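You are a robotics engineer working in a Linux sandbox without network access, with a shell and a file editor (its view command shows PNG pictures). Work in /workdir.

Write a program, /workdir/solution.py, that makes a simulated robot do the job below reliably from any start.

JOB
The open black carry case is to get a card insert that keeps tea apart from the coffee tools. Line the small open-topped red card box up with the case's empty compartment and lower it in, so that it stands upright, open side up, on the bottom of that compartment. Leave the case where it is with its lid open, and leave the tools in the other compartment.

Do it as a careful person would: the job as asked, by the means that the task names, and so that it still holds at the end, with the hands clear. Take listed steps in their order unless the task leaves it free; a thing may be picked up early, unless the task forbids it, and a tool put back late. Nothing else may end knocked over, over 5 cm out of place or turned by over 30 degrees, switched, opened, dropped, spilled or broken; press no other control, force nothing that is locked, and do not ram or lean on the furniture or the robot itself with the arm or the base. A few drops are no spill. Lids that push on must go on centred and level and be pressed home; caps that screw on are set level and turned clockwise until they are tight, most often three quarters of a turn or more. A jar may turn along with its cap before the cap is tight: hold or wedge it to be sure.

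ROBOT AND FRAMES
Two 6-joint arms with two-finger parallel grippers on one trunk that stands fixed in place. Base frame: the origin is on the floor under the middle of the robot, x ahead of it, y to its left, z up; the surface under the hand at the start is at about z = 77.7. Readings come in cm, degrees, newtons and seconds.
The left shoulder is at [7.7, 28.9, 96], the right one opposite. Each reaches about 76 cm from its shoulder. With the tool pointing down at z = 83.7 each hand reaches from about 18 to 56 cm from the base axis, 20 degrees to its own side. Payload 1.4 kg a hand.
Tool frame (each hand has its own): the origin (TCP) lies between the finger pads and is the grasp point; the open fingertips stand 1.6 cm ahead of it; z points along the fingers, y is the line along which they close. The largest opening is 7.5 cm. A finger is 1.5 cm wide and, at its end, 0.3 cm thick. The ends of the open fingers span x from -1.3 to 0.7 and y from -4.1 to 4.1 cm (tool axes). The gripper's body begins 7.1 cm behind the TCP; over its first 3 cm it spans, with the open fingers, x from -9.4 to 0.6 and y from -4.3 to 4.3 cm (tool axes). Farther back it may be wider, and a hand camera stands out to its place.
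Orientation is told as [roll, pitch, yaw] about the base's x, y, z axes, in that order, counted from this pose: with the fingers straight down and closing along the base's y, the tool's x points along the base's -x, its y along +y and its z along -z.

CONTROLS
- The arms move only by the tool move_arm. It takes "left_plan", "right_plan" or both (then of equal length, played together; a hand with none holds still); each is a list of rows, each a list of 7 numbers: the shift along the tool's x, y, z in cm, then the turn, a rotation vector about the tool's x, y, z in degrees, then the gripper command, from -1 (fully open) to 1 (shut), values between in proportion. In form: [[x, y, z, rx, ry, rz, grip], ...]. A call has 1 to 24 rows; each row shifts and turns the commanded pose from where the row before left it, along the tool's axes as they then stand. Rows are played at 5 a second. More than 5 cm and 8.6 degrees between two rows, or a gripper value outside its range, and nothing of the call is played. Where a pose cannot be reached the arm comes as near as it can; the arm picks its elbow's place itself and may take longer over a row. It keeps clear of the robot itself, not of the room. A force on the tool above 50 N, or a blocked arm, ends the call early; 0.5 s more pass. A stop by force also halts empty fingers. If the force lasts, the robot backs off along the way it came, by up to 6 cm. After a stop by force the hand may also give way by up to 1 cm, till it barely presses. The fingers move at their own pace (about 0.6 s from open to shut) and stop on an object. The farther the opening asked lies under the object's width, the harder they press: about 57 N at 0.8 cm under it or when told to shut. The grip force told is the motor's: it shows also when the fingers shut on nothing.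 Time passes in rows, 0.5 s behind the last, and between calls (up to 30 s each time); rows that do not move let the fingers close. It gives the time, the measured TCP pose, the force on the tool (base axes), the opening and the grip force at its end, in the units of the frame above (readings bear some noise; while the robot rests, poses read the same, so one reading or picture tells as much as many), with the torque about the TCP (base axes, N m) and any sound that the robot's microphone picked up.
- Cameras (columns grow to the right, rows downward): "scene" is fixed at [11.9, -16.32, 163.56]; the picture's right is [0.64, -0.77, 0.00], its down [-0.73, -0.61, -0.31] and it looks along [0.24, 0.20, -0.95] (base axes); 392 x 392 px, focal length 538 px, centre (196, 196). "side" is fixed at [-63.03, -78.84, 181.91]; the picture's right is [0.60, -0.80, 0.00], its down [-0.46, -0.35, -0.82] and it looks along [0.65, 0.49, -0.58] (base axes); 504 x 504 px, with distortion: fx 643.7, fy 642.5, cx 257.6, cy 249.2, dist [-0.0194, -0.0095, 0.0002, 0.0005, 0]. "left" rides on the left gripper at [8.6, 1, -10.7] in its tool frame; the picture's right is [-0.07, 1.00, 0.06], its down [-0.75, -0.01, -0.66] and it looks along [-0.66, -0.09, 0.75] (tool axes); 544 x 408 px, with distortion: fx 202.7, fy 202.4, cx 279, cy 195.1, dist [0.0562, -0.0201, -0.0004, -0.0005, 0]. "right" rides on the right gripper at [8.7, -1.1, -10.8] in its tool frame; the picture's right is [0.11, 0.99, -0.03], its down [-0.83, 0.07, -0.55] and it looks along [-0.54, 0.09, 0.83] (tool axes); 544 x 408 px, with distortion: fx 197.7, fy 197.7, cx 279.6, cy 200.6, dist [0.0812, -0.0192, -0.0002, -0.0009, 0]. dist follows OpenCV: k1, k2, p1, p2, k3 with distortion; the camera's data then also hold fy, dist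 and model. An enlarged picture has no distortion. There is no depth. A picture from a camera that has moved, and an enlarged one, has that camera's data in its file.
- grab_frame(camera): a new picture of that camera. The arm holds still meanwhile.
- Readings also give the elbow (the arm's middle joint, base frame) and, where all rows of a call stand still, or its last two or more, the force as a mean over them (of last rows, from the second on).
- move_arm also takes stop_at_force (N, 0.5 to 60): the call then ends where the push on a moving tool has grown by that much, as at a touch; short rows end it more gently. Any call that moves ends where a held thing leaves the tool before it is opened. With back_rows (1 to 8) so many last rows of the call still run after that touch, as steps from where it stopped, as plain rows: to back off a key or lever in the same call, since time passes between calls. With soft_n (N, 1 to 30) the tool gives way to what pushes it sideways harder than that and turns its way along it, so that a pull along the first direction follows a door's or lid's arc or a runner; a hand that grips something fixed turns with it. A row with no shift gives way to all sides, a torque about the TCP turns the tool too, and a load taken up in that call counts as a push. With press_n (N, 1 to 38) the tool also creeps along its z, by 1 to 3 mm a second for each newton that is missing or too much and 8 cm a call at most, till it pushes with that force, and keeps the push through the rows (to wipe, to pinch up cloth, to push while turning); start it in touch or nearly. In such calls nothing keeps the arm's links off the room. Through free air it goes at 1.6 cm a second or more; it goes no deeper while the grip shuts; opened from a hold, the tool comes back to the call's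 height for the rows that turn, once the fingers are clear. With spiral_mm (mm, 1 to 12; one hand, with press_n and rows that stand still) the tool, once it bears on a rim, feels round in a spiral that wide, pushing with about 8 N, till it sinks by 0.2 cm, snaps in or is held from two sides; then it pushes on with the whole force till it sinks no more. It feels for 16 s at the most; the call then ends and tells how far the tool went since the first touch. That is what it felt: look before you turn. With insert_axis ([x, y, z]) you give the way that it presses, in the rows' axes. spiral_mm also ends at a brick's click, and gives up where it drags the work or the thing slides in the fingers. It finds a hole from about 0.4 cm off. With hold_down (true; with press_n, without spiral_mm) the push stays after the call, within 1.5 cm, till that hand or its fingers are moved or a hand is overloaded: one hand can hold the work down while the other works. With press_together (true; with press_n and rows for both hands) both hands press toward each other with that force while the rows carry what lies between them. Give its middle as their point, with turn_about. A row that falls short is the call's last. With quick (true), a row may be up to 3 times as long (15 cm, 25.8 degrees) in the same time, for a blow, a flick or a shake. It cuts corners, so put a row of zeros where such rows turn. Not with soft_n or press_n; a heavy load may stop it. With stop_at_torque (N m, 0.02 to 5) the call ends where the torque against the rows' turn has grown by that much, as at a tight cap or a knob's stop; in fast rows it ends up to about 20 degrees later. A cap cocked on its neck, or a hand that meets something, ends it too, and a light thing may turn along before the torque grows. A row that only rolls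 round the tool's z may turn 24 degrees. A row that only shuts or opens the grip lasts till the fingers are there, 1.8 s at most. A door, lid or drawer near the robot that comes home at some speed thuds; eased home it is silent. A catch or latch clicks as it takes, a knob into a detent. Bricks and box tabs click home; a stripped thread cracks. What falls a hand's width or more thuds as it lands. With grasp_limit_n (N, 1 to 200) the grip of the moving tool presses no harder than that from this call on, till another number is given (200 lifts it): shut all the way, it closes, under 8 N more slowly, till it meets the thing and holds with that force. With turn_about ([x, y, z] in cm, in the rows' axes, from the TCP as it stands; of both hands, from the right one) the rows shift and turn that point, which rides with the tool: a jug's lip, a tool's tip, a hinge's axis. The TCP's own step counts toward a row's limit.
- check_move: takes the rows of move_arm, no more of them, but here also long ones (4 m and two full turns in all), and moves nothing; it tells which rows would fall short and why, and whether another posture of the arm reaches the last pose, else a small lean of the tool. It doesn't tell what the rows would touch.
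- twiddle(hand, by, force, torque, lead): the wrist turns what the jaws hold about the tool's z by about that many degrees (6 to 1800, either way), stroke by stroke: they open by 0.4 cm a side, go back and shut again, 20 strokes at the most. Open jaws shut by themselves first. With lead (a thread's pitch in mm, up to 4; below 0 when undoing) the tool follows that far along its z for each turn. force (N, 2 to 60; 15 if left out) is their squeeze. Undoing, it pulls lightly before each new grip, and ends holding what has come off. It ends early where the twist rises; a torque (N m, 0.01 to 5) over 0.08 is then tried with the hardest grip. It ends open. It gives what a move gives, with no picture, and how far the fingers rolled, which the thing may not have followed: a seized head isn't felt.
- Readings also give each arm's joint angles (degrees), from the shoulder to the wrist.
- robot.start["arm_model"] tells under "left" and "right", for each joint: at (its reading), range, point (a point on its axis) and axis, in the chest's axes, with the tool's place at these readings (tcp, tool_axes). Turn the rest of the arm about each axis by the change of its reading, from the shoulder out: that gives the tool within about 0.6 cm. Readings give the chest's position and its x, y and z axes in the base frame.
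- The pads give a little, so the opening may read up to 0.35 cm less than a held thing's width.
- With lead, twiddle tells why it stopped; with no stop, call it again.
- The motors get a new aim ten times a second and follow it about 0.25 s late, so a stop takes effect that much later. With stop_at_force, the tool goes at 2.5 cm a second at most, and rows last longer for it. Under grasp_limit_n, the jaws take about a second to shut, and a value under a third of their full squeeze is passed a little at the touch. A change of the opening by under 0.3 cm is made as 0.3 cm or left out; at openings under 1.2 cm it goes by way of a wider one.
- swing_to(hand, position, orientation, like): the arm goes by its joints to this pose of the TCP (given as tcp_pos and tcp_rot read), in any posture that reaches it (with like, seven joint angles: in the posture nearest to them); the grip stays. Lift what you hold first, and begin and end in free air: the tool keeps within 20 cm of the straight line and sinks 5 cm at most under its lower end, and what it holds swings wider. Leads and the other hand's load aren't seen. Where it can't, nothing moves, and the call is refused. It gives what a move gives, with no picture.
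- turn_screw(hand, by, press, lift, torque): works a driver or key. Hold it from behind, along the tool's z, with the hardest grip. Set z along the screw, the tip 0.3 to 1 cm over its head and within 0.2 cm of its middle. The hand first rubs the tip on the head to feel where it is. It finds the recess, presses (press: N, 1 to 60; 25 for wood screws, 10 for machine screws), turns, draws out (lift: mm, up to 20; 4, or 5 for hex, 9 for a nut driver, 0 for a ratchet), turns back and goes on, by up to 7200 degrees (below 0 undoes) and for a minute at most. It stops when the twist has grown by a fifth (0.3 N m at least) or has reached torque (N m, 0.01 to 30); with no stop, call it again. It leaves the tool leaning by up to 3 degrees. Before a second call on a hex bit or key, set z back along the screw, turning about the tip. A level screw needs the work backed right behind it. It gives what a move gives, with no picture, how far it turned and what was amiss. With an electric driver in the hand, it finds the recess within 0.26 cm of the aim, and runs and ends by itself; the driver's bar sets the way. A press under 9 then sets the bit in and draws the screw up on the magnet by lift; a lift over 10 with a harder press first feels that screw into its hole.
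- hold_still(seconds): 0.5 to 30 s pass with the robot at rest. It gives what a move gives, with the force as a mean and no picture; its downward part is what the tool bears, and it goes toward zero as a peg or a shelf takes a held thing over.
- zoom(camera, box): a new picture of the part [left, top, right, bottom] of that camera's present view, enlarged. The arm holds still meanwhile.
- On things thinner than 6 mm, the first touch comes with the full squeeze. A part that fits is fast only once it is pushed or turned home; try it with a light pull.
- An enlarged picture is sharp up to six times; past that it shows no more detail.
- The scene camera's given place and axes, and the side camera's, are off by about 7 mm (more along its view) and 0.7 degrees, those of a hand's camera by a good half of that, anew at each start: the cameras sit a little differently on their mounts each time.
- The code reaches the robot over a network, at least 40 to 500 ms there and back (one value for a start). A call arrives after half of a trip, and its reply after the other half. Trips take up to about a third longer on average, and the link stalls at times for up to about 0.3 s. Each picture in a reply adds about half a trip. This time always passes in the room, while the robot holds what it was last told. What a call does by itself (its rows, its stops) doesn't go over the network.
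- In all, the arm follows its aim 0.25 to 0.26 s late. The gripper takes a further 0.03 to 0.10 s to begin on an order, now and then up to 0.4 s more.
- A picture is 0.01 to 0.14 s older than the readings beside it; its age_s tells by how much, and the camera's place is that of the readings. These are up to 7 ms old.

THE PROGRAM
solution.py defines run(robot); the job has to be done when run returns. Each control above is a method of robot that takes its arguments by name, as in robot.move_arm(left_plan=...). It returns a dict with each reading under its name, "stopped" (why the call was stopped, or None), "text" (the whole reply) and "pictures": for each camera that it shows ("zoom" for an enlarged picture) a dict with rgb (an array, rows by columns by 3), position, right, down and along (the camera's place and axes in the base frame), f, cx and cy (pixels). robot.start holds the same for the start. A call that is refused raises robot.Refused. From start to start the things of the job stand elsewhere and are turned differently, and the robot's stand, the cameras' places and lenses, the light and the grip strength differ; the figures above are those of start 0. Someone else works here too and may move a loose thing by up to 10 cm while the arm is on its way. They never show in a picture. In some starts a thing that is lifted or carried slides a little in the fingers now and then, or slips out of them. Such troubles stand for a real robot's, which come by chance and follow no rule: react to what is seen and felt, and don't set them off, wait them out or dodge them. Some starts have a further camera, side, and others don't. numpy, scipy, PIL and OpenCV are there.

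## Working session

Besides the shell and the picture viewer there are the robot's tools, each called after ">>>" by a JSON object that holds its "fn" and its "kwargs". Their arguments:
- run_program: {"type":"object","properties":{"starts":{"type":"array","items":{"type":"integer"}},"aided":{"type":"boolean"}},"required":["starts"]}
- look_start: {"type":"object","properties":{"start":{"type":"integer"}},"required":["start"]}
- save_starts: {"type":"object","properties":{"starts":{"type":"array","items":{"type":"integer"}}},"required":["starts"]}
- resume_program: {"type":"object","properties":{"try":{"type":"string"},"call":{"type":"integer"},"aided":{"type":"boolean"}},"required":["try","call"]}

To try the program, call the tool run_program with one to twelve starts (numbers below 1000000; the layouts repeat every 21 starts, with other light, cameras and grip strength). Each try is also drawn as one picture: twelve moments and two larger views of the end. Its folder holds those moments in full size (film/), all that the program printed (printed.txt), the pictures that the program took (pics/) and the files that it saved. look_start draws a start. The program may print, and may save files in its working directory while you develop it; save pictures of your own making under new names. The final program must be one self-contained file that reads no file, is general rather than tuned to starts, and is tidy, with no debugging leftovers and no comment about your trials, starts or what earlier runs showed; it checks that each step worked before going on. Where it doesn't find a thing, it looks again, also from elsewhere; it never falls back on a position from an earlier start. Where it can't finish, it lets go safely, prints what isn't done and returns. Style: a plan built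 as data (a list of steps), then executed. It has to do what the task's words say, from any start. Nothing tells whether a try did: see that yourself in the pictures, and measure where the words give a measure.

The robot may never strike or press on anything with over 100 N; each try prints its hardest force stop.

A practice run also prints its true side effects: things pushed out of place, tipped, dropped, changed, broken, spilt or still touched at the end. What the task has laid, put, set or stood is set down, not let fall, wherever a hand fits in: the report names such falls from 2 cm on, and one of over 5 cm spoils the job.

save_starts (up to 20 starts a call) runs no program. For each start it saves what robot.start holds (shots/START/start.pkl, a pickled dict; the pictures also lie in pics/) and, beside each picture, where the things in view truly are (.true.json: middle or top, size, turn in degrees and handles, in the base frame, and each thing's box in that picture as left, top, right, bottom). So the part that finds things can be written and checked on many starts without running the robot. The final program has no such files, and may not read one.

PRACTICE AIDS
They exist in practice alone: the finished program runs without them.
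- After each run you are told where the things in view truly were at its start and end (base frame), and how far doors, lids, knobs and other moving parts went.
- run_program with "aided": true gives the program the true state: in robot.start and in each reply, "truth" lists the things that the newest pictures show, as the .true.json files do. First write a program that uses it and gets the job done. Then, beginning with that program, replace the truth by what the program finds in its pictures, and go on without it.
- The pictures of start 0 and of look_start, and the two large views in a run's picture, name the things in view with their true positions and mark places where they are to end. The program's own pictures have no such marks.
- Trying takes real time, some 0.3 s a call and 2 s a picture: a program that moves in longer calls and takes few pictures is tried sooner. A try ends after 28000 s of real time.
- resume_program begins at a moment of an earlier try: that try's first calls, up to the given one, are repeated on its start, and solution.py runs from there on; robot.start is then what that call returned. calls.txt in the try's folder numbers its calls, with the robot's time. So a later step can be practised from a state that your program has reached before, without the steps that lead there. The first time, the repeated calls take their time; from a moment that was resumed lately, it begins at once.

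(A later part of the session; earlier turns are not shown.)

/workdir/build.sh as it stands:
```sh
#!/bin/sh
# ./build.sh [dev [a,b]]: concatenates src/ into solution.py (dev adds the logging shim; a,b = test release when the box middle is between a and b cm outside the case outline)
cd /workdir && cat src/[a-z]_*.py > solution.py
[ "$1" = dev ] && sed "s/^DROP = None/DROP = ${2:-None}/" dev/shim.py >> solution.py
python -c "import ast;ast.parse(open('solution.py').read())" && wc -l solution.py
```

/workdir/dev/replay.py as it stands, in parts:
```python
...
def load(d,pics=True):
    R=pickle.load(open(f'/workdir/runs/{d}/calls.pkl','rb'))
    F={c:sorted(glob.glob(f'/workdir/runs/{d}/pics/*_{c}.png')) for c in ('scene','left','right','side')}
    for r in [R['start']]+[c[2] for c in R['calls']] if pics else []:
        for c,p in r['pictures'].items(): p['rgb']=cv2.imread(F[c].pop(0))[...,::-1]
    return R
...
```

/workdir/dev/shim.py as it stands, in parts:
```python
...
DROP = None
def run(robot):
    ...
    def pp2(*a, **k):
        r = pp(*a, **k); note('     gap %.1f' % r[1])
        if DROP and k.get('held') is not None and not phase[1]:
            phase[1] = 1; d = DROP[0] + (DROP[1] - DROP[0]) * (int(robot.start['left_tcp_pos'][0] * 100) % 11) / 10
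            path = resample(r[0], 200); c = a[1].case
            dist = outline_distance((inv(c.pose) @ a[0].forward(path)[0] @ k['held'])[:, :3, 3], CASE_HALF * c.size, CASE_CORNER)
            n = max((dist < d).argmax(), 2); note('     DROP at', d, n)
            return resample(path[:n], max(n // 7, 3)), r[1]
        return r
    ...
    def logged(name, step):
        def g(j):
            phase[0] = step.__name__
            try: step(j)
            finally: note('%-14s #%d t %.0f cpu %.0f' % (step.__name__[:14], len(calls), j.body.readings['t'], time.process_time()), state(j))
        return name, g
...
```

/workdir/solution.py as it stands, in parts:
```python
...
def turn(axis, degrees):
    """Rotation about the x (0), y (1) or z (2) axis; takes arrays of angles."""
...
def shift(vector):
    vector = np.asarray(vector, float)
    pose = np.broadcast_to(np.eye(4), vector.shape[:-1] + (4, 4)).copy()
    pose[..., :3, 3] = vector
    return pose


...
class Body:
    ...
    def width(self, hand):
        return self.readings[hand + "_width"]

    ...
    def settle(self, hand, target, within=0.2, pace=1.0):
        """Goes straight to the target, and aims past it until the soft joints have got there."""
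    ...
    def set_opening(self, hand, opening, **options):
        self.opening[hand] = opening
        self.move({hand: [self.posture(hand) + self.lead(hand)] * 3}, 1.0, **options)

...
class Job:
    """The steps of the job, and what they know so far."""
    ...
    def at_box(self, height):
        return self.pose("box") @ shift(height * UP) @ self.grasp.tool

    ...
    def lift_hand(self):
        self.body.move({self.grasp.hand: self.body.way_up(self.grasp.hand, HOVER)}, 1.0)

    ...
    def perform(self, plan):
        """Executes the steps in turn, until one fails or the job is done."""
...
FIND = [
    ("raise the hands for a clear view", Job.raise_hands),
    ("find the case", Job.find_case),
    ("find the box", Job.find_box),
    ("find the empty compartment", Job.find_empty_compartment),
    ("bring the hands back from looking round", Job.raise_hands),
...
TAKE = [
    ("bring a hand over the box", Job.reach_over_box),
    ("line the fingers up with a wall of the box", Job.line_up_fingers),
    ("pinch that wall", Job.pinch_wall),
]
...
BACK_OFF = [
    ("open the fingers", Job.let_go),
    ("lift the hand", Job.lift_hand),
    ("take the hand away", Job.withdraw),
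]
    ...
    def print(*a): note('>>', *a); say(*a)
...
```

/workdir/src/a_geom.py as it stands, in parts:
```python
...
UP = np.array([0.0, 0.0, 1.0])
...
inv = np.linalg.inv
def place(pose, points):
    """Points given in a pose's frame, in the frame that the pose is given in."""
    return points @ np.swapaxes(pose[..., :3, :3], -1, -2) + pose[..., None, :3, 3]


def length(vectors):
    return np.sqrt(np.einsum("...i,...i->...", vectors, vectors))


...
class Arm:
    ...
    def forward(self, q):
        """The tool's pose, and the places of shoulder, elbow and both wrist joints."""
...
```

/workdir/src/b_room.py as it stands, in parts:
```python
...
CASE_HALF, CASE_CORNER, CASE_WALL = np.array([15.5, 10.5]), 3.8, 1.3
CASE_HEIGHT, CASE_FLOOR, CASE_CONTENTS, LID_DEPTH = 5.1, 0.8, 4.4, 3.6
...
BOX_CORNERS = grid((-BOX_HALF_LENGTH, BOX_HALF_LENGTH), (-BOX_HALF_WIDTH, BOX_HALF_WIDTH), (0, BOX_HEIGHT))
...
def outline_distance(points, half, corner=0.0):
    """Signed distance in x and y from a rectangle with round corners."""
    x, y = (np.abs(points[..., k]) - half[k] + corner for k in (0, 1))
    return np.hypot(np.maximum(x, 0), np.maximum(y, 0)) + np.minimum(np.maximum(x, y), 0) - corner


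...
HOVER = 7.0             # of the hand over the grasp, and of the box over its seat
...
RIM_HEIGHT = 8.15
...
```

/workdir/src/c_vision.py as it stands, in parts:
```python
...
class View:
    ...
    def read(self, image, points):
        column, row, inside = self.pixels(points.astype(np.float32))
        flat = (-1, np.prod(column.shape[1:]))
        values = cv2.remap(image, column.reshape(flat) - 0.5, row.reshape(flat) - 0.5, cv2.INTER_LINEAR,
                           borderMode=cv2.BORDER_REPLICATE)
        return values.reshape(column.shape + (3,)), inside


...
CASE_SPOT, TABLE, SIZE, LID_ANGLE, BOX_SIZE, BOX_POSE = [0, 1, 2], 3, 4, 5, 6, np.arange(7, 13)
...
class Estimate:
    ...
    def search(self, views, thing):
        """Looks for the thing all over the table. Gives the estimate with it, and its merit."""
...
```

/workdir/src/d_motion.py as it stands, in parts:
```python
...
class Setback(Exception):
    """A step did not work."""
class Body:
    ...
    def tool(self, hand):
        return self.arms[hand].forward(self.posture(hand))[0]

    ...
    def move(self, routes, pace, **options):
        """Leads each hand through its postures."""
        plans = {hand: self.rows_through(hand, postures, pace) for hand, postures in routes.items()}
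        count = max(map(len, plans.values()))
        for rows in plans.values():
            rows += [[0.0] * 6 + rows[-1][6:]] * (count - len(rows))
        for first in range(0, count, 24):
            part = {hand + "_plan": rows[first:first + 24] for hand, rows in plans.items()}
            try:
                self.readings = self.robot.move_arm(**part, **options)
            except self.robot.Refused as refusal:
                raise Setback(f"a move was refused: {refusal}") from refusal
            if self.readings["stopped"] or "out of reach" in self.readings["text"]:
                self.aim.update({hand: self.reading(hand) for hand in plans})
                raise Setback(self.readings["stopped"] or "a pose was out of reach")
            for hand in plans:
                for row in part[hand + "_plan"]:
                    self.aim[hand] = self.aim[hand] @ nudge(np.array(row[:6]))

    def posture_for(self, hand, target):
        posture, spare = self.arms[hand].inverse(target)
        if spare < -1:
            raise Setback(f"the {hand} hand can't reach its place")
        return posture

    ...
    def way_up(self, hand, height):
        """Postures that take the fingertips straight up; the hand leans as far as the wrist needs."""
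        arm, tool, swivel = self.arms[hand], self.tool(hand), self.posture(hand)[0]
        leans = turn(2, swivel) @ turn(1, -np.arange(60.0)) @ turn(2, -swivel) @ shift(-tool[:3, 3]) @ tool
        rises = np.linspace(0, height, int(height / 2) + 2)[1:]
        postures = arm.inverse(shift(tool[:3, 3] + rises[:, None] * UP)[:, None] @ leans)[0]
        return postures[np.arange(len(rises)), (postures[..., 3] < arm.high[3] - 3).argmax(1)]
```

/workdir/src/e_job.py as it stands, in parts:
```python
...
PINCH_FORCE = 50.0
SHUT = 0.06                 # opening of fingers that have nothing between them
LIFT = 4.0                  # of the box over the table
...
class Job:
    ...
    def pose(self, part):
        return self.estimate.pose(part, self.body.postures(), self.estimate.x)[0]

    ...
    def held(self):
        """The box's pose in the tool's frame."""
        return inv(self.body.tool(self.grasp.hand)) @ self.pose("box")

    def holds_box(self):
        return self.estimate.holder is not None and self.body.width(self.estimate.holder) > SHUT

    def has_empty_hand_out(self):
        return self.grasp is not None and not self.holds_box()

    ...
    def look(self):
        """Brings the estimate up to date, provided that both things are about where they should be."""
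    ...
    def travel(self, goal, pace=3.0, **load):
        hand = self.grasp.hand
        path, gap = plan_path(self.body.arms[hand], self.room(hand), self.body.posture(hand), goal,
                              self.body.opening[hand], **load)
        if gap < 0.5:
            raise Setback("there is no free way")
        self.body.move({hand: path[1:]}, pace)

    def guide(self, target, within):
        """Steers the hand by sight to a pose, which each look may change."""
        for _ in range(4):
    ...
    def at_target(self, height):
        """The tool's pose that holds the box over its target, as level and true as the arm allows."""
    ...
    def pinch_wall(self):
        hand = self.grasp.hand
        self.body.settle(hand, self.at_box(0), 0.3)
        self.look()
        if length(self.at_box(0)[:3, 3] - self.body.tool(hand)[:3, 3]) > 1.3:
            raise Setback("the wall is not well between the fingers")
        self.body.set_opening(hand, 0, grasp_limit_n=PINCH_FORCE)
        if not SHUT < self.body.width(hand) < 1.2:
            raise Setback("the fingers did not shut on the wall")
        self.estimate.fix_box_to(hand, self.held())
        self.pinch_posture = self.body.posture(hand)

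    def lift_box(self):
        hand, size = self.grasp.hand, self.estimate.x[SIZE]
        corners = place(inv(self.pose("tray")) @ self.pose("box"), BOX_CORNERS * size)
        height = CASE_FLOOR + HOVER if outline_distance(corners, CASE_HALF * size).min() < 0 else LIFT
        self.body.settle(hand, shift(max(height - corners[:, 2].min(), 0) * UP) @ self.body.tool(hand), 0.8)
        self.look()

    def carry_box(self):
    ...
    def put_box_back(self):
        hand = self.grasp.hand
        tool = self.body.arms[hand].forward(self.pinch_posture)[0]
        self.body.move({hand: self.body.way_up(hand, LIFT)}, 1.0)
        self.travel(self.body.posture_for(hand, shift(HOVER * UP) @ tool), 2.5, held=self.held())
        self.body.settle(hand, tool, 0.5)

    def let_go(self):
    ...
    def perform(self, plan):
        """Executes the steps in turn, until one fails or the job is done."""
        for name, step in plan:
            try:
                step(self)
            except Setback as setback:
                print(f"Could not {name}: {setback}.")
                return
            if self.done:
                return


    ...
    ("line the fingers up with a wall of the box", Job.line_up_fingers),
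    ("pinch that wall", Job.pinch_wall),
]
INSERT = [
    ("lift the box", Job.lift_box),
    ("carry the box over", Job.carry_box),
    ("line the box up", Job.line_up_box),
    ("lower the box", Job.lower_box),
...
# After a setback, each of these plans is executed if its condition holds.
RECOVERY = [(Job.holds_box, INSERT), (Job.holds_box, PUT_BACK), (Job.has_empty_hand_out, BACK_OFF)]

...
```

View /workdir/runs/015_start64/film.png

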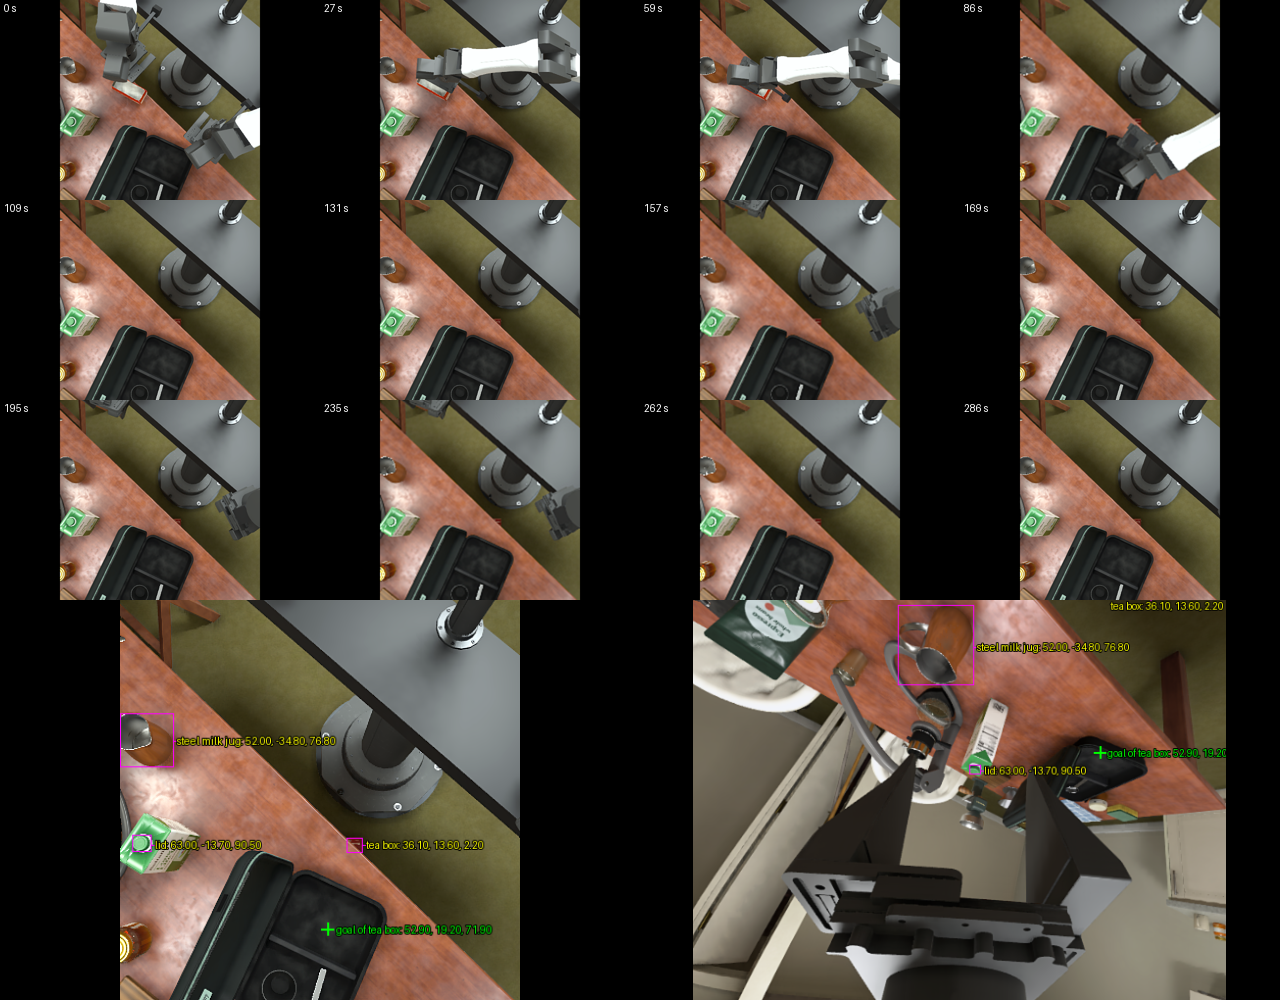

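View /workdir/runs/015_start67/film.png

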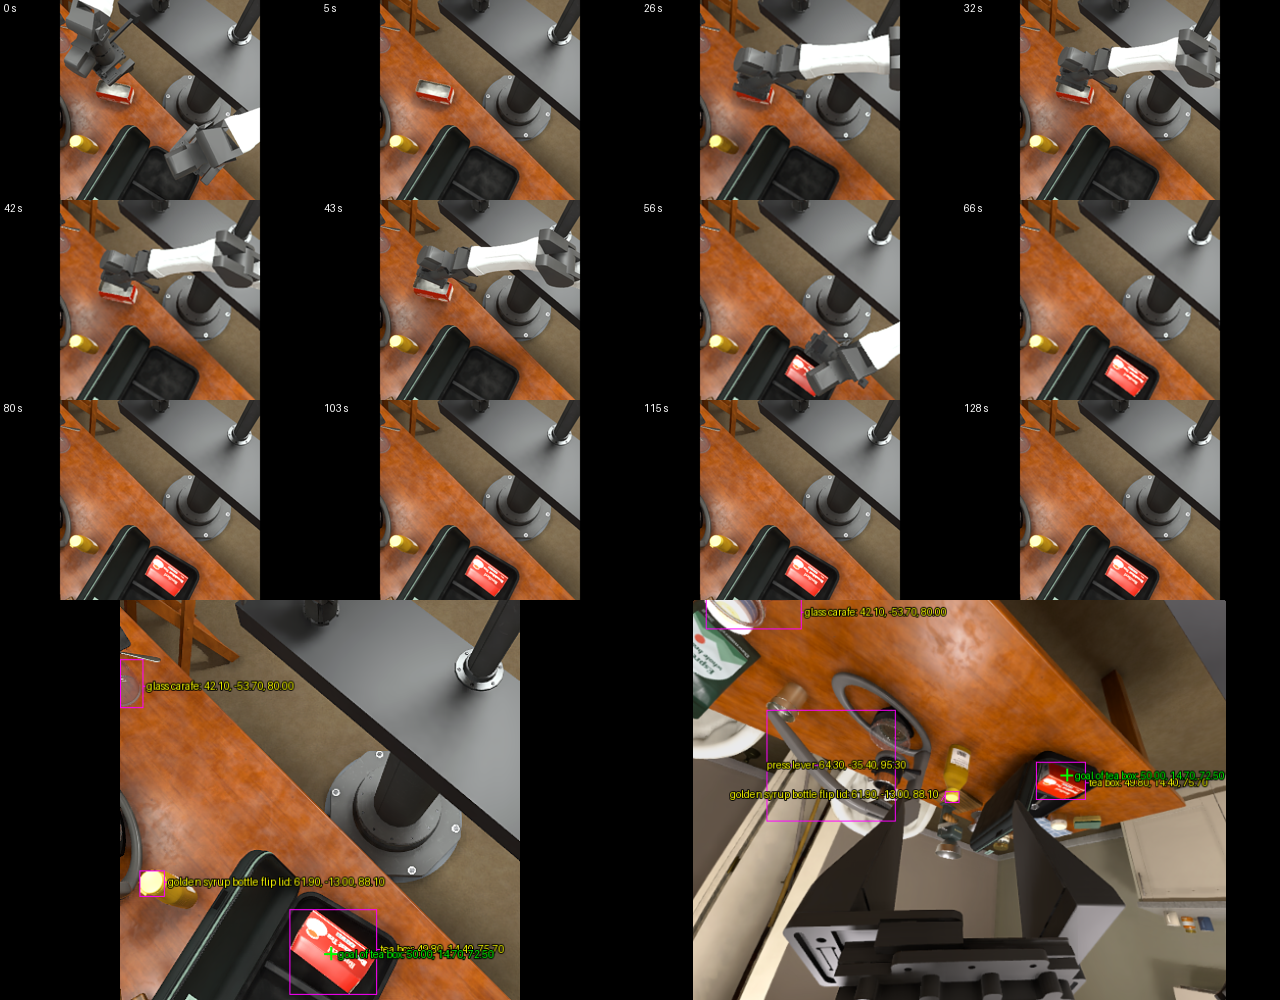

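```bash
cd /workdir && ./build.sh && cat >> solution.py <<'E'


# ---- dev test: squeeze the box across its width with the full grip
PICK_OPENING = 7.5
def pinches(size):
    return np.array([shift([0, 0, 5.0 * size]) @ turn(1, 180 - lean) for lean in (0, 10, 20)]), np.zeros(3)
def run(robot):
    global POISE
    POISE = 5.5
    job = Job(robot)
    for _ in range(3):
        job.perform(FIND + TAKE[:2] + [("flag", lambda j: setattr(j, "done", True))])
        if job.done: break
        job.perform(BACK_OFF)
    h = job.grasp.hand
    job.body.settle(h, job.at_box(0), 0.3)
    for n in (5, 15, 30, 200):
        job.body.set_opening(h, 0, grasp_limit_n=n); robot.hold_still(seconds=1)
        print(n, job.body.width(h), job.body.readings[h + "_gripper_force"], job.body.readings["text"][-120:].split("\n")[-1])
    job.body.set_opening(h, 7.5); job.lift_hand()
E
```

```text
1348 solution.py
```

>>> {"fn": "run_program", "kwargs": {"starts": [72], "aided": true}}

```text
start 72: the program ran to its end; ended at 77 s after 40 calls; force stops 0; side effects: tea box broken; the hand isn't clear of tea box; picture: runs/016_start72/film.png
truly, at the start (base frame, cm): tea box middle [42.6, -12.7, 71.9], turned -97.0 degrees; carry case right compartment top [50.4, 2.7, 69.0], turned -101.0 degrees; zip slider middle [43.4, 22.2, 72.4], slid to 21.39 (shut 0.0, open 21.4); press lever middle [61.5, -41.0, 91.0], turned to -0.0 degrees (shut 0.0, open 110.0); press piston middle [65.3, -35.5, 84.1], slid to -0.0 (shut -0.1, open 7.9); brew cylinder middle [65.1, -35.8, 82.9], turned -125.0 degrees; coffee scoop middle [49.4, 17.1, 70.0], turned -93.0 degrees; carry case middle [51.8, 9.8, 70.6], turned -101.0 degrees; filter basket middle [64.7, -33.5, 79.0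], turned 107.0 degrees; lever espresso press middle [62.9, -39.1, 80.9], turned -125.0 degrees; glass carafe middle [42.1, -53.9, 76.2], turned -65.0 degrees; dosing funnel middle [56.3, 16.4, 70.6], turned -98.0 degrees; cut glass bowl middle [64.5, -35.4, 71.8], turned -97.0 degrees; rubber cup pad middle [64.9, -36.1, 69.0], turned -125.0 degrees; case lid middle [66.4, 7.0, 81.8], turned to 105.0 degrees (shut 0.0, open 105.0)
truly, at the end (base frame, cm): tea box middle [44.0, -21.4, 71.9], turned -97.0 degrees; carry case right compartment top [50.4, 2.7, 69.0], turned -101.0 degrees; filter basket middle [64.7, -33.5, 79.0], turned 107.0 degrees; cut glass bowl middle [64.5, -35.4, 71.8], turned -97.0 degrees; lever espresso press middle [62.9, -39.1, 80.9], turned -125.0 degrees; brew cylinder middle [65.1, -35.8, 82.9], turned -125.0 degrees; press piston middle [65.3, -35.5, 84.1], slid to -0.0 (shut -0.1, open 7.9); rubber cup pad middle [64.9, -36.1, 69.0], turned -125.0 degrees; press lever middle [61.5, -41.0, 91.0], turned to -0.0 degrees (shut 0.0, open 110.0); glass carafe middle [42.1, -53.9, 76.2], turned -65.0 degrees; carry case middle [51.8, 9.8, 70.6], turned -101.0 degrees; case lid middle [66.4, 7.0, 81.8], turned to 105.0 degrees (shut 0.0, open 105.0); dosing funnel middle [56.3, 16.4, 70.6], turned -98.0 degrees; coffee scoop middle [49.4, 17.1, 70.0], turned -93.0 degrees; zip slider middle [43.4, 22.2, 72.4], slid to 21.39 (shut 0.0, open 21.4); steel dosing cup middle [63.0, -61.2, 72.1], turned -119.0 degrees
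truly, parts that move: zip slider slides from 0 (shut) to 214 (open) mm: 213.9 at the start, 213.9 to 213.9 on the way, 213.9 at the end; press lever turns from 0 (shut) to 110 (open) degrees: -0 at the start, -0 to -0 on the way, -0 at the end; press piston slides from -1 (shut) to 79 (open) mm: -0 at the start, -0 to -0 on the way, -0 at the end; case lid turns from 0 (shut) to 105 (open) degrees: 105 at the start, 105 to 105 on the way, 105 at the end; mill crank turns from 0 (shut) to 360 (open) degrees: -0 at the start, -0 to -0 on the way, -0 at the end
Could not bring a hand over the box: the box is not where it was.
5 6.12 6.7 chest axes: [[1.0, 0.0, 0.0], [0.0, 1.0, 0.0], [0.0, 0.0, 1.0]]
15 6.05 14.2 chest axes: [[1.0, 0.0, 0.0], [0.0, 1.0, 0.0], [0.0, 0.0, 1.0]]
30 5.8 25.4 chest axes: [[1.0, 0.0, 0.0], [0.0, 1.0, 0.0], [0.0, 0.0, 1.0]]
200 4.51 50.6 heard: crack
```

```bash
cd /workdir && ./build.sh dev; python - <<'E'
import pickle,glob,re
for f in sorted(glob.glob('runs/01[1-5]_*/calls.pkl')):
    d=pickle.load(open(f,'rb')); C=[c for c in d['calls'] if c[0]=='move_arm']
    mx=max(max(r['left_gripper_force'],r['right_gripper_force']) for _,_,r in C)
    heard=[m for _,_,r in C for m in re.findall(r'heard: (.*)',r['text'])]
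    lost=sum('left the tool' in (r['stopped'] or '') for _,_,r in C)
    print(f.split('/')[1],mx,heard,lost, end=' | ')
E
echo; grep -l "left the tool" runs/*/printed.txt; grep -n "PINCH_FORCE =" dev/src_v1/*.py; grep -n "grasp_limit" dev/collect.py; ls runs | cut -c1-3 | uniq -c | tr '\n' ' '
```

```text
1421 solution.py
012_start27 55.6 [] 0 | 012_start44 52.4 [] 0 | 012_start62 54.4 [] 0 | 012_start63 57.6 [] 0 | 012_start66 54.6 [] 0 | 012_start71 60.4 [] 2 | 013_start65 52.8 [] 0 | 013_start69 55.3 [] 0 | 013_start70 57.8 [] 0 | 013_start73 53.6 [] 0 | 013_start76 51.6 [] 0 | 013_start80 53.8 [] 0 | 014_start38 53.3 [] 0 | 014_start68 57.8 [] 0 | 014_start75 53.3 [] 1 | 014_start82 50.4 [] 0 | 014_start83 54.5 [] 0 | 014_start84 57.5 [] 0 | 014_start87 54.5 [] 0 | 014_start92 60.4 [] 0 | 015_start64 53.2 ['thud'] 0 | 015_start67 56.2 [] 0 | 015_start72 60.9 [] 0 | 015_start74 56.4 [] 0 | 015_start77 50.6 [] 0 | 015_start78 55.5 [] 0 | 
runs/012_start71/printed.txt
runs/014_start75/printed.txt
dev/src_v1/e_job.py:9:PINCH_FORCE = 50.0
58:        body.set_opening(h,0,grasp_limit_n=15)
      1 003       1 004       2 005      12 006       2 007       3 008      12 009      12 010       4 011       6 012       6 013       8 014       6 015       1 016 
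```

```bash
cd /workdir && python - <<'E'
import glob,re,numpy as np
for f in sorted(glob.glob('runs/0[01]*/log.txt')):
    o=[];kind=''
    for l in open(f):
        m=re.search(r'^(pinch|lift_box|carry|line_up_box|line_up |lower).*? w (\S+) .*grip \[([^\]]*)\]',l)
        if l.strip().startswith('grasp'):
            g=np.array(re.search(r'\[([^\]]*)\]',l).group(1).split(),float); kind=('S' if abs(g[0])>4.5 else 'L')+re.search(r'lean (\S+)',l).group(1)
        if m:
            g=np.array(m.group(3).split(),float)
            if m.group(1)=='pinch': o.append('|'+kind)
            o.append('%.1f'%g[2]+('X' if float(m.group(2))<0.06 else ''))
    print(f.split('/')[1].replace('_start','/'),' '.join(o)[:110])
E
```

```text
006/1 
006/12 
006/16 
006/19 
006/20 
006/23 
006/27 
006/31 
006/35 
006/38 
006/4 
006/8 
007/27 
007/35 
008/2 |L36 7.1 6.7 6.7 6.6 6.7
008/4 |L36 7.1 6.7 6.7 6.7 6.8
008/8 |S46 6.6 6.5 6.5 6.6 6.6
009/42 |S17 6.9 6.9 6.9 6.9 6.9
009/43 |S22 6.5 6.5 6.5 6.5 6.6
009/45 |S26 6.3 6.3 6.3 6.3 6.2
009/47 |S36 6.3 6.2 6.2 6.2 6.2
009/48 |S9 6.7 7.1 7.1 7.3 7.3
009/49 |S31 6.5 |S41 6.2 6.2 6.2 6.2 6.2
009/51 |S26 6.2 6.2 6.2 6.2 6.2
009/52 |L36 7.5 7.1 7.1 7.0 6.9
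009/53 |S36 6.6 6.6 6.6 6.5 6.4
009/54 |S41 6.7 6.7 6.7 6.7 6.7
009/55 |S8 6.6 6.6 6.6 6.9 6.6
009/58 |L51 6.9 6.7 6.7 6.6 6.4
010/27 |S9 6.6 |S9 6.2 |S9 6.5 |S9 6.6 |S9 6.5 |S10 6.5 |S13 6.0 5.8 5.8 5.7 5.8
010/35 |S31 6.7 |S31 6.4 6.7 6.7 6.5 6.5
010/44 |S17 7.8 |L36 7.0 6.7 6.7 6.4 6.5
010/46 |L36 6.2 6.2 6.2 6.2 6.2
010/50 |S50 6.7 6.8 6.8 6.7 6.7
010/56 |S26 6.5 6.6 6.6 6.5 6.5
010/57 |S17 7.2 7.2 7.2 7.0 7.0
010/59 |S17 7.5 7.5 7.5 7.4 7.4
010/60 |S17 6.2 |S9 6.3 6.4 6.4 6.3 6.3 |S21 6.1 6.1 6.1 6.1 6.1
010/61 |S50 7.2 7.2 7.2 7.2 7.2
010/62 |S41 6.4 6.2 6.2 6.2
010/63 |S17 7.2 |S17 7.1 7.2 7.2 7.2 7.2
011/27 |S9 6.3 |S9 6.7 |S9 6.7
011/44 |L22 7.4 7.0 7.0 6.5 6.5
011/52 |L36 7.0 6.9 6.9 6.8 6.7
011/62 |S41 6.2 6.2 6.2 6.2 6.2
012/27 |L21 6.8 6.4 6.1 6.0 6.0
012/44 |L21 7.8 6.8 6.3 6.3 6.2
012/62 |S41 6.9 6.8 6.8 6.8 6.9
012/63 |S17 7.4 7.3 7.4 7.4 7.4
012/66 |S26 6.6 6.5 6.6 6.4 6.6
012/71 |S51 6.9 6.9X |S41 6.1 6.2 6.2 6.2X
013/65 |L20 6.5 6.5 6.5X |L10 6.6 6.6 6.4 6.3 6.4
013/69 |L15 6.2 6.2 6.2X |L15 6.6 8.4 8.3 8.2 8.1
013/70 |L40 6.1 8.5 8.5X |L25 6.2 6.4 6.3 6.3 6.3
013/73 |L40 6.9 6.8 6.8X |L37 6.8 6.8 6.8 6.7 6.8
013/76 |L15 6.5 6.4 6.4 8.3 8.2 8.1 8.2
013/80 |L11 7.1 7.1 7.1X |L10 7.4 7.4 7.3 7.3 7.3
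014/38 |L5 7.7 7.6 7.5 7.3 7.3
014/68 |S31 6.7 6.6 6.7 6.7 6.7
014/75 |S41 6.8 6.9 6.9X
014/82 |S50 7.3 7.3 7.1 7.1 7.0
014/83 |S40 6.6 6.6 6.8 6.9 7.0
014/84 |S17 7.4 7.4 7.4 7.3 7.4
014/87 |S26 6.8 6.8 7.2 7.3 7.2
014/92 |S50 6.9 6.8 6.8 6.8 6.8
015/64 |L35 6.5 6.6 6.6X
015/67 |L40 6.3 6.4 6.4X
015/72 |L30 6.2 6.3 6.3 8.5 8.4 8.3 8.3
015/74 |L40 6.3 8.2 8.2X |L70 6.8 6.9 7.3 7.3 7.2
015/77 |S31 7.1 7.2 7.2X |L23 6.8 6.8 7.0 7.0 6.9
015/78 |L25 7.0 7.0 7.0 9.2 9.2 9.2 9.2
```

```bash
cd /workdir && for r in 013_start69 013_start70 015_start74 013_start76 012_start71 012_start44; do echo == $r $(grep -m1 "search case" runs/$r/log.txt | awk '{print $(NF-2), $(NF-3)}'); grep "^pinch\|^lift_box\|^carry\|^line_up_box" runs/$r/log.txt | sed 's/ cpu [0-9]*//; s/F \[[^]]*\]//; s/j \[[^]]*\]//; s/  */ /g' | cut -c1-190; done; cat dev/t1.py
```

```text
== 013_start69 104.75 0.93
pinch_wall #21 t 37 true [27.59 -9.3 3.6 ] yaw -31 tilt 0 foot 0.0 | err [-0.22 0.29 0.03] -0.6 tilt 0 | l w 0.42 grip [ 0.91 -3.01 6.24] rot [-0. -0. -0.]
lift_box #26 t 40 true [27.51 -9.41 7.5 ] yaw -32 tilt 0 foot 3.8 | err [-0.2 0.23 0.06] 0.4 tilt 0 | l w 0.42 grip [ 0.95 -3.02 6.2 ] rot [ 0. -0. -0.]
carry_box #28 t 48 true [19.73 -5.68 3.6 ] yaw -13 tilt 0 foot 0.0 | err [-6.21 3.04 7.35] 4.3 tilt 2 | l w 0.00 grip [ 0.95 -3.02 6.2 ] rot [ 0. -0. -0.]
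pinch_wall #51 t 90 true [19.73 -5.68 3.6 ] yaw -12 tilt 0 foot 0.0 | err [-0.21 0.1 0.01] -0.8 tilt 0 | l w 0.42 grip [-0.65 3.06 6.6 ] rot [-1. 0. -0.]
lift_box #56 t 92 true [19.42 -5.63 5.8 ] yaw -13 tilt 3 foot 1.8 | err [-0.18 0.08 -0.02] 0.9 tilt 3 | l w 0.22 grip [-0.26 2.98 8.44] rot [ 1. -2. -1.]
carry_box #61 t 101 true [ 7.76 0.22 11.9 ] yaw 0 tilt 2 foot 8.1 | err [-0.37 0.1 0. ] -0.7 tilt 1 | l w 0.22 grip [-0.22 2.98 8.26] rot [ 1. -2. -1.]
line_up_box #69 t 107 true [ 7.41 -0.14 9.7 ] yaw 0 tilt 2 foot 5.9 | err [-0.21 0.12 0.18] -0.1 tilt 0 | l w 0.22 grip [-0.22 3.01 8.15] rot [ 2. -2. -0.]
== 013_start70 104.37 0.94
pinch_wall #21 t 39 true [ 25.3 -22.68 3.7 ] yaw 35 tilt 0 foot 0.0 | err [-0.01 0.06 -0.1 ] 0.3 tilt 0 | l w 0.42 grip [0.17 2.87 6.1 ] rot [-0. -0. 0.]
lift_box #27 t 42 true [ 25.1 -22.78 5.1 ] yaw 35 tilt 3 foot 1.2 | err [-0.11 0.02 -0.13] 0.3 tilt 2 | l w 0.20 grip [-0. 2.72 8.54] rot [ 2. -1. -1.]
carry_box #29 t 49 true [ 22.53 -14.05 3.7 ] yaw 63 tilt 0 foot 0.0 | err [0.56 4.27 4.99] 19.2 tilt 5 | l w 0.00 grip [-0. 2.72 8.54] rot [ 2. -1. -1.]
pinch_wall #53 t 93 true [ 22.59 -13.97 3.7 ] yaw 63 tilt 0 foot 0.0 | err [-0.03 -0.14 -0.08] -0.1 tilt 0 | l w 0.42 grip [0.52 2.72 6.21] rot [0. 0. 0.]
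lift_box #58 t 96 true [ 22.23 -13.94 7.6 ] yaw 64 tilt 3 foot 3.7 | err [-0.08 -0.01 -0.16] -0.3 tilt 3 | l w 0.42 grip [0.54 2.72 6.44] rot [-2. 0. 2.]
carry_box #63 t 104 true [ 7.16 -0.9 11.3 ] yaw 0 tilt 2 foot 7.3 | err [-0.07 0.07 -0.18] 0.2 tilt 1 | l w 0.42 grip [0.41 2.76 6.34] rot [-4. 0. 1.]
line_up_box #69 t 108 true [ 7.28 -0.1 10.1 ] yaw 0 tilt 2 foot 6.3 | err [-0.16 0.12 -0.09] -0.1 tilt 0 | l w 0.42 grip [0.42 2.76 6.32] rot [-4. 0. 2.]
== 015_start74 105. 0.97
pinch_wall #24 t 47 true [ 26.85 -10.3 3.8 ] yaw 76 tilt 0 foot 0.0 | err [-0.13 -0.48 -0.06] -0.1 tilt 0 | l w 0.44 grip [0.09 2.88 6.29] rot [-0. -0. 1.]
lift_box #29 t 50 true [ 26.43 -10.71 5.3 ] yaw 76 tilt 3 foot 1.2 | err [-0.12 -0.23 -0.1 ] -0.3 tilt 3 | l w 0.24 grip [-0.02 2.92 8.22] rot [ 2. -1. -1.]
carry_box #32 t 62 true [5.97 0.26 5.3 ] yaw -9 tilt 66 foot 0.8 | err [ 6.54 -1.68 5.2 ] -13.8 tilt 4 | l w 0.00 grip [-0.02 2.92 8.22] rot [ 2. -1. -1.]
pinch_wall #55 t 108 true [6.09 0.33 5.3 ] yaw -9 tilt 68 foot 0.8 | err [-0.06 -0.15 0.1 ] 0.7 tilt 66 | l w 0.24 grip [0.33 2.91 6.79] rot [ 0. -0. 0.]
lift_box #60 t 112 true [ 5.92 0.07 11.5 ] yaw -9 tilt 68 foot 6.9 | err [-0.04 -0.06 0.07] 1.5 tilt 64 | l w 0.24 grip [0.4 2.85 6.88] rot [-1. -0. -0.]
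carry_box #65 t 123 true [ 7.69 0.11 10. ] yaw -1 tilt 4 foot 5.8 | err [-0.04 -0.1 0.19] -0.2 tilt 3 | l w 0.24 grip [0.24 2.75 7.28] rot [ 1. -1. -0.]
line_up_box #69 t 127 true [ 7.32 -0.1 10. ] yaw 0 tilt 2 foot 5.9 | err [-0.02 -0.06 0.12] -0.3 tilt 1 | l w 0.24 grip [0.26 2.82 7.32] rot [ 2. -0. -0.]
== 013_start76 104.32 0.94
pinch_wall #21 t 41 true [25.11 -0.11 3.6 ] yaw -54 tilt 0 foot 0.0 | err [-0.01 -0.14 0.02] -0.0 tilt 1 | l w 0.42 grip [0.93 2.82 6.5 ] rot [-0. -0. -0.]
lift_box #26 t 44 true [24.92 -0.33 7.3 ] yaw -54 tilt 1 foot 3.6 | err [ 0.11 -0.32 0.31] -0.5 tilt 1 | l w 0.40 grip [0.92 2.58 6.41] rot [-1. -2. 0.]
carry_box #28 t 54 true [12.22 -2.04 8.7 ] yaw -13 tilt 4 foot 4.5 | err [-0.45 0.9 2.33] -0.4 tilt 1 | l w 0.23 grip [0.92 2.58 6.41] rot [-1. -2. 0.]
lift_box #32 t 54 true [12.14 -2.25 8.7 ] yaw -13 tilt 4 foot 4.6 | err [-0.12 -0.16 0.25] -1.0 tilt 6 | l w 0.23 grip [-0.79 2.53 8.34] rot [ 3. -7. 0.]
carry_box #37 t 64 true [ 7.52 0.16 11.7 ] yaw 2 tilt 1 foot 8.0 | err [-0.16 -0.08 0.17] -1.4 tilt 1 | l w 0.23 grip [-0.7 2.48 8.24] rot [ 3. -7. -0.]
line_up_box #44 t 69 true [7.01 0.21 9.7 ] yaw 1 tilt 1 foot 5.9 | err [-0.07 -0.14 0.19] -0.8 tilt 0 | l w 0.23 grip [-0.66 2.51 8.13] rot [ 3. -8. -0.]
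== 012_start71 0. 0.
pinch_wall #21 t 35 true [-30.42 -0.06 3.6 ] yaw -64 tilt 0 foot 0.0 | err [-0.2 0.05 0.03] -0.3 tilt 0 | r w 0.20 grip [ 6.11 -0.51 6.88] rot [ 1. 0. -0.]
lift_box #22 t 37 true [-29.65 0.87 3.6 ] yaw -67 tilt 0 foot 0.0 | err [-1.1 -0.6 3.64] 2.6 tilt 1 | r w 0.00 grip [ 6.11 -0.51 6.88] rot [ 1. 0. -0.]
pinch_wall #48 t 80 true [-29.75 0.86 3.6 ] yaw -67 tilt 0 foot 0.0 | err [ 0.12 -0.02 -0. ] -0.8 tilt 0 | l w 0.26 grip [6.22 0.1 6.12] rot [-0. -0. -0.]
lift_box #53 t 83 true [-29.85 0.96 7.6 ] yaw -67 tilt 0 foot 3.9 | err [ 0.02 -0.02 -0.11] -0.9 tilt 0 | l w 0.26 grip [6.39 0.18 6.16] rot [-0. 0. -0.]
carry_box #58 t 94 true [ 6.78 0.64 11. ] yaw 1 tilt 4 foot 7.1 | err [ 0.62 -0.03 -0.15] -0.4 tilt 5 | l w 0.26 grip [6.35 0.36 6.17] rot [-0. 1. 0.]
line_up_box #60 t 99 true [7.09 0.55 4.3 ] yaw -1 tilt 0 foot 0.7 | err [ 0.81 -0.45 5.37] 1.0 tilt 3 | l w 0.00 grip [6.35 0.36 6.17] rot [-0. 1. 0.]
== 012_start44 0. 0.
pinch_wall #22 t 32 true [34.34 -9.41 4.4 ] yaw 88 tilt 16 foot 0.0 | err [-1.18 0.29 -0.7 ] -0.7 tilt 0 | l w 0.24 grip [ 0.4 -2.18 7.8 ] rot [ 0. 1. -0.]
lift_box #27 t 36 true [34.36 -9.31 8.5 ] yaw 88 tilt 17 foot 4.0 | err [-0.13 -0.25 -0.36] -0.8 tilt 13 | l w 0.24 grip [ 1.38 -3.13 6.8 ] rot [12. 1. 3.]
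carry_box #32 t 46 true [ 6.95 -0.72 11.1 ] yaw -1 tilt 1 foot 7.4 | err [ 0.02 -0.04 0.42] 0.4 tilt 1 | l w 0.24 grip [ 0.97 -2.66 6.35] rot [14. 2. 4.]
line_up_box #39 t 52 true [ 7.13 -0.05 9.5 ] yaw 0 tilt 0 foot 5.7 | err [-0.08 -0.06 0.28] 0.1 tilt 0 | l w 0.24 grip [ 0.86 -2.68 6.29] rot [14. 2. 4.]
import sys; sys.path.insert(0,'/workdir/dev')
from replay import *
d=sys.argv[1]; a,b=int(sys.argv[2]),int(sys.argv[3])
R=load(d,False); body=Body(Fake(R['start'])); T={t['name']:t for t in R['start']['truth']}
for i,(n,kw,r) in enumerate(R['calls'][:b]):
    T.update({t['name']:t for t in r.get('truth') or []})
    if n=='move_arm':
        body.readings=r
        for h in HANDS:
            for row in kw.get(h+'_plan',[]): body.aim[h]=body.aim[h]@nudge(np.array(row[:6]))
            if r['stopped'] and h+'_plan' in kw: body.aim[h]=body.reading(h)
        if i+1>=a:
            h=[h for h in HANDS if h+'_plan' in kw][0]; B=T['tea box']
            print(i+1,len(kw[h+'_plan']),'aim',body.aim[h][:3,3],'at',body.reading(h)[:3,3],'lead',body.lead(h).round(1),'F',r[h+'_force'],'box',B['centre'],B['yaw'],B['tilt'])
    elif i+1>=a and kw['camera']=='right': print('   look')
```

```bash
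cd /workdir && cp -r src dev/src_v2 && python - <<'E'
def sub(path, pairs):
    s=open(path).read()
    for a,b in pairs:
        assert s.count(a)==1,(path,a,s.count(a))
        s=s.replace(a,b)
    open(path,'w').write(s)
sub('src/e_job.py',[
("PINCH_FORCE = 50.0\n",
 "# The fingers shut gently, and squeeze only once they lie on the two faces of a single wall.\nFEELING_FORCE, PINCH_FORCE = 15.0, 50.0\n"),
('''    def has_empty_hand_out(self):
''','''    def box_corners(self):
        """In the case's frame."""
        return place(inv(self.pose("tray")) @ self.pose("box"), BOX_CORNERS * self.estimate.x[SIZE])

    def box_is_over_case(self):
        return outline_distance(self.box_corners(), CASE_HALF * self.estimate.x[SIZE]).min() < 0

    def hold_will_do(self):
        """A box that hangs from the very fingertips is not to be carried far."""
        if not self.holds_box():
            return False
        return inv(self.held())[2, 3] < RIM_HEIGHT * self.estimate.x[SIZE] or self.box_is_over_case()

    def has_empty_hand_out(self):
'''),
('''        self.body.set_opening(hand, 0, grasp_limit_n=PINCH_FORCE)
        if not SHUT < self.body.width(hand) < 1.2:
            raise Setback("the fingers did not shut on the wall")
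''','''        for force in (FEELING_FORCE, PINCH_FORCE):
            self.body.set_opening(hand, 0, grasp_limit_n=force)
            if not SHUT < self.body.width(hand) < 1.2:
                raise Setback("the fingers did not shut on the wall")
'''),
('''        hand, size = self.grasp.hand, self.estimate.x[SIZE]
        corners = place(inv(self.pose("tray")) @ self.pose("box"), BOX_CORNERS * size)
        height = CASE_FLOOR + HOVER if outline_distance(corners, CASE_HALF * size).min() < 0 else LIFT
        self.body.settle(hand, shift(max(height - corners[:, 2].min(), 0) * UP) @ self.body.tool(hand), 0.8)
        self.look()
''','''        hand = self.grasp.hand
        rise = (CASE_FLOOR + HOVER if self.box_is_over_case() else LIFT) - self.box_corners()[:, 2].min()
        self.body.settle(hand, shift(max(rise, 0) * UP) @ self.body.tool(hand), 0.8)
        self.look()

    def check_hold(self):
        if not self.hold_will_do():
            raise Setback("the box has slid in the fingers")
'''),
('''        tool = self.body.arms[hand].forward(self.pinch_posture)[0]
        self.body.move({hand: self.body.way_up(hand, LIFT)}, 1.0)
        self.travel(self.body.posture_for(hand, shift(HOVER * UP) @ tool), 2.5, held=self.held())
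        self.body.settle(hand, tool, 0.5)
''','''        tool = self.body.arms[hand].forward(self.pinch_posture)[0] @ self.estimate.hold @ inv(self.held())
        if length((tool - self.body.tool(hand))[:2, 3]) > 2.5:
            self.body.move({hand: self.body.way_up(hand, LIFT)}, 1.0)
            self.travel(self.body.posture_for(hand, shift(LIFT * UP) @ tool), 2.5, held=self.held())
        self.body.settle(hand, tool, 0.5)
'''),
('''            except Setback as setback:
''','''            except (Setback, self.body.robot.Refused, np.linalg.LinAlgError) as setback:
'''),
('''    ("pinch that wall", Job.pinch_wall),
]
INSERT = [
    ("lift the box", Job.lift_box),
''','''    ("pinch that wall", Job.pinch_wall),
]
INSERT = [
    ("lift the box", Job.lift_box),
    ("get a firm hold", Job.check_hold),
'''),
("RECOVERY = [(Job.holds_box, INSERT),","RECOVERY = [(Job.hold_will_do, INSERT),"),
])
sub('src/d_motion.py',[
('''            try:
                self.readings = self.robot.move_arm(**part, **options)
            except self.robot.Refused as refusal:
                raise Setback(f"a move was refused: {refusal}") from refusal
''','''            self.readings = self.robot.move_arm(**part, **options)
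''')])
sub('dev/shim.py',[
("        if DROP and k.get('held')","        if type(DROP) is tuple and k.get('held')"),
("            try: step(j)\n","""            try:
                if DROP == 1 and step.__name__ == 'pinch_wall' and not phase[1]:
                    phase[1] = 3; j.grasp.tool = shift(1.6 * UP) @ j.grasp.tool
                if DROP == 1 and step.__name__ == 'lower_box' and phase[1] < 5:
                    phase[1] += 1; j.guide(lambda: j.at_target(1.8), 0.5); raise Setback('test')
                step(j)
""")])
E
./build.sh dev 1
```

```text
1443 solution.py
```

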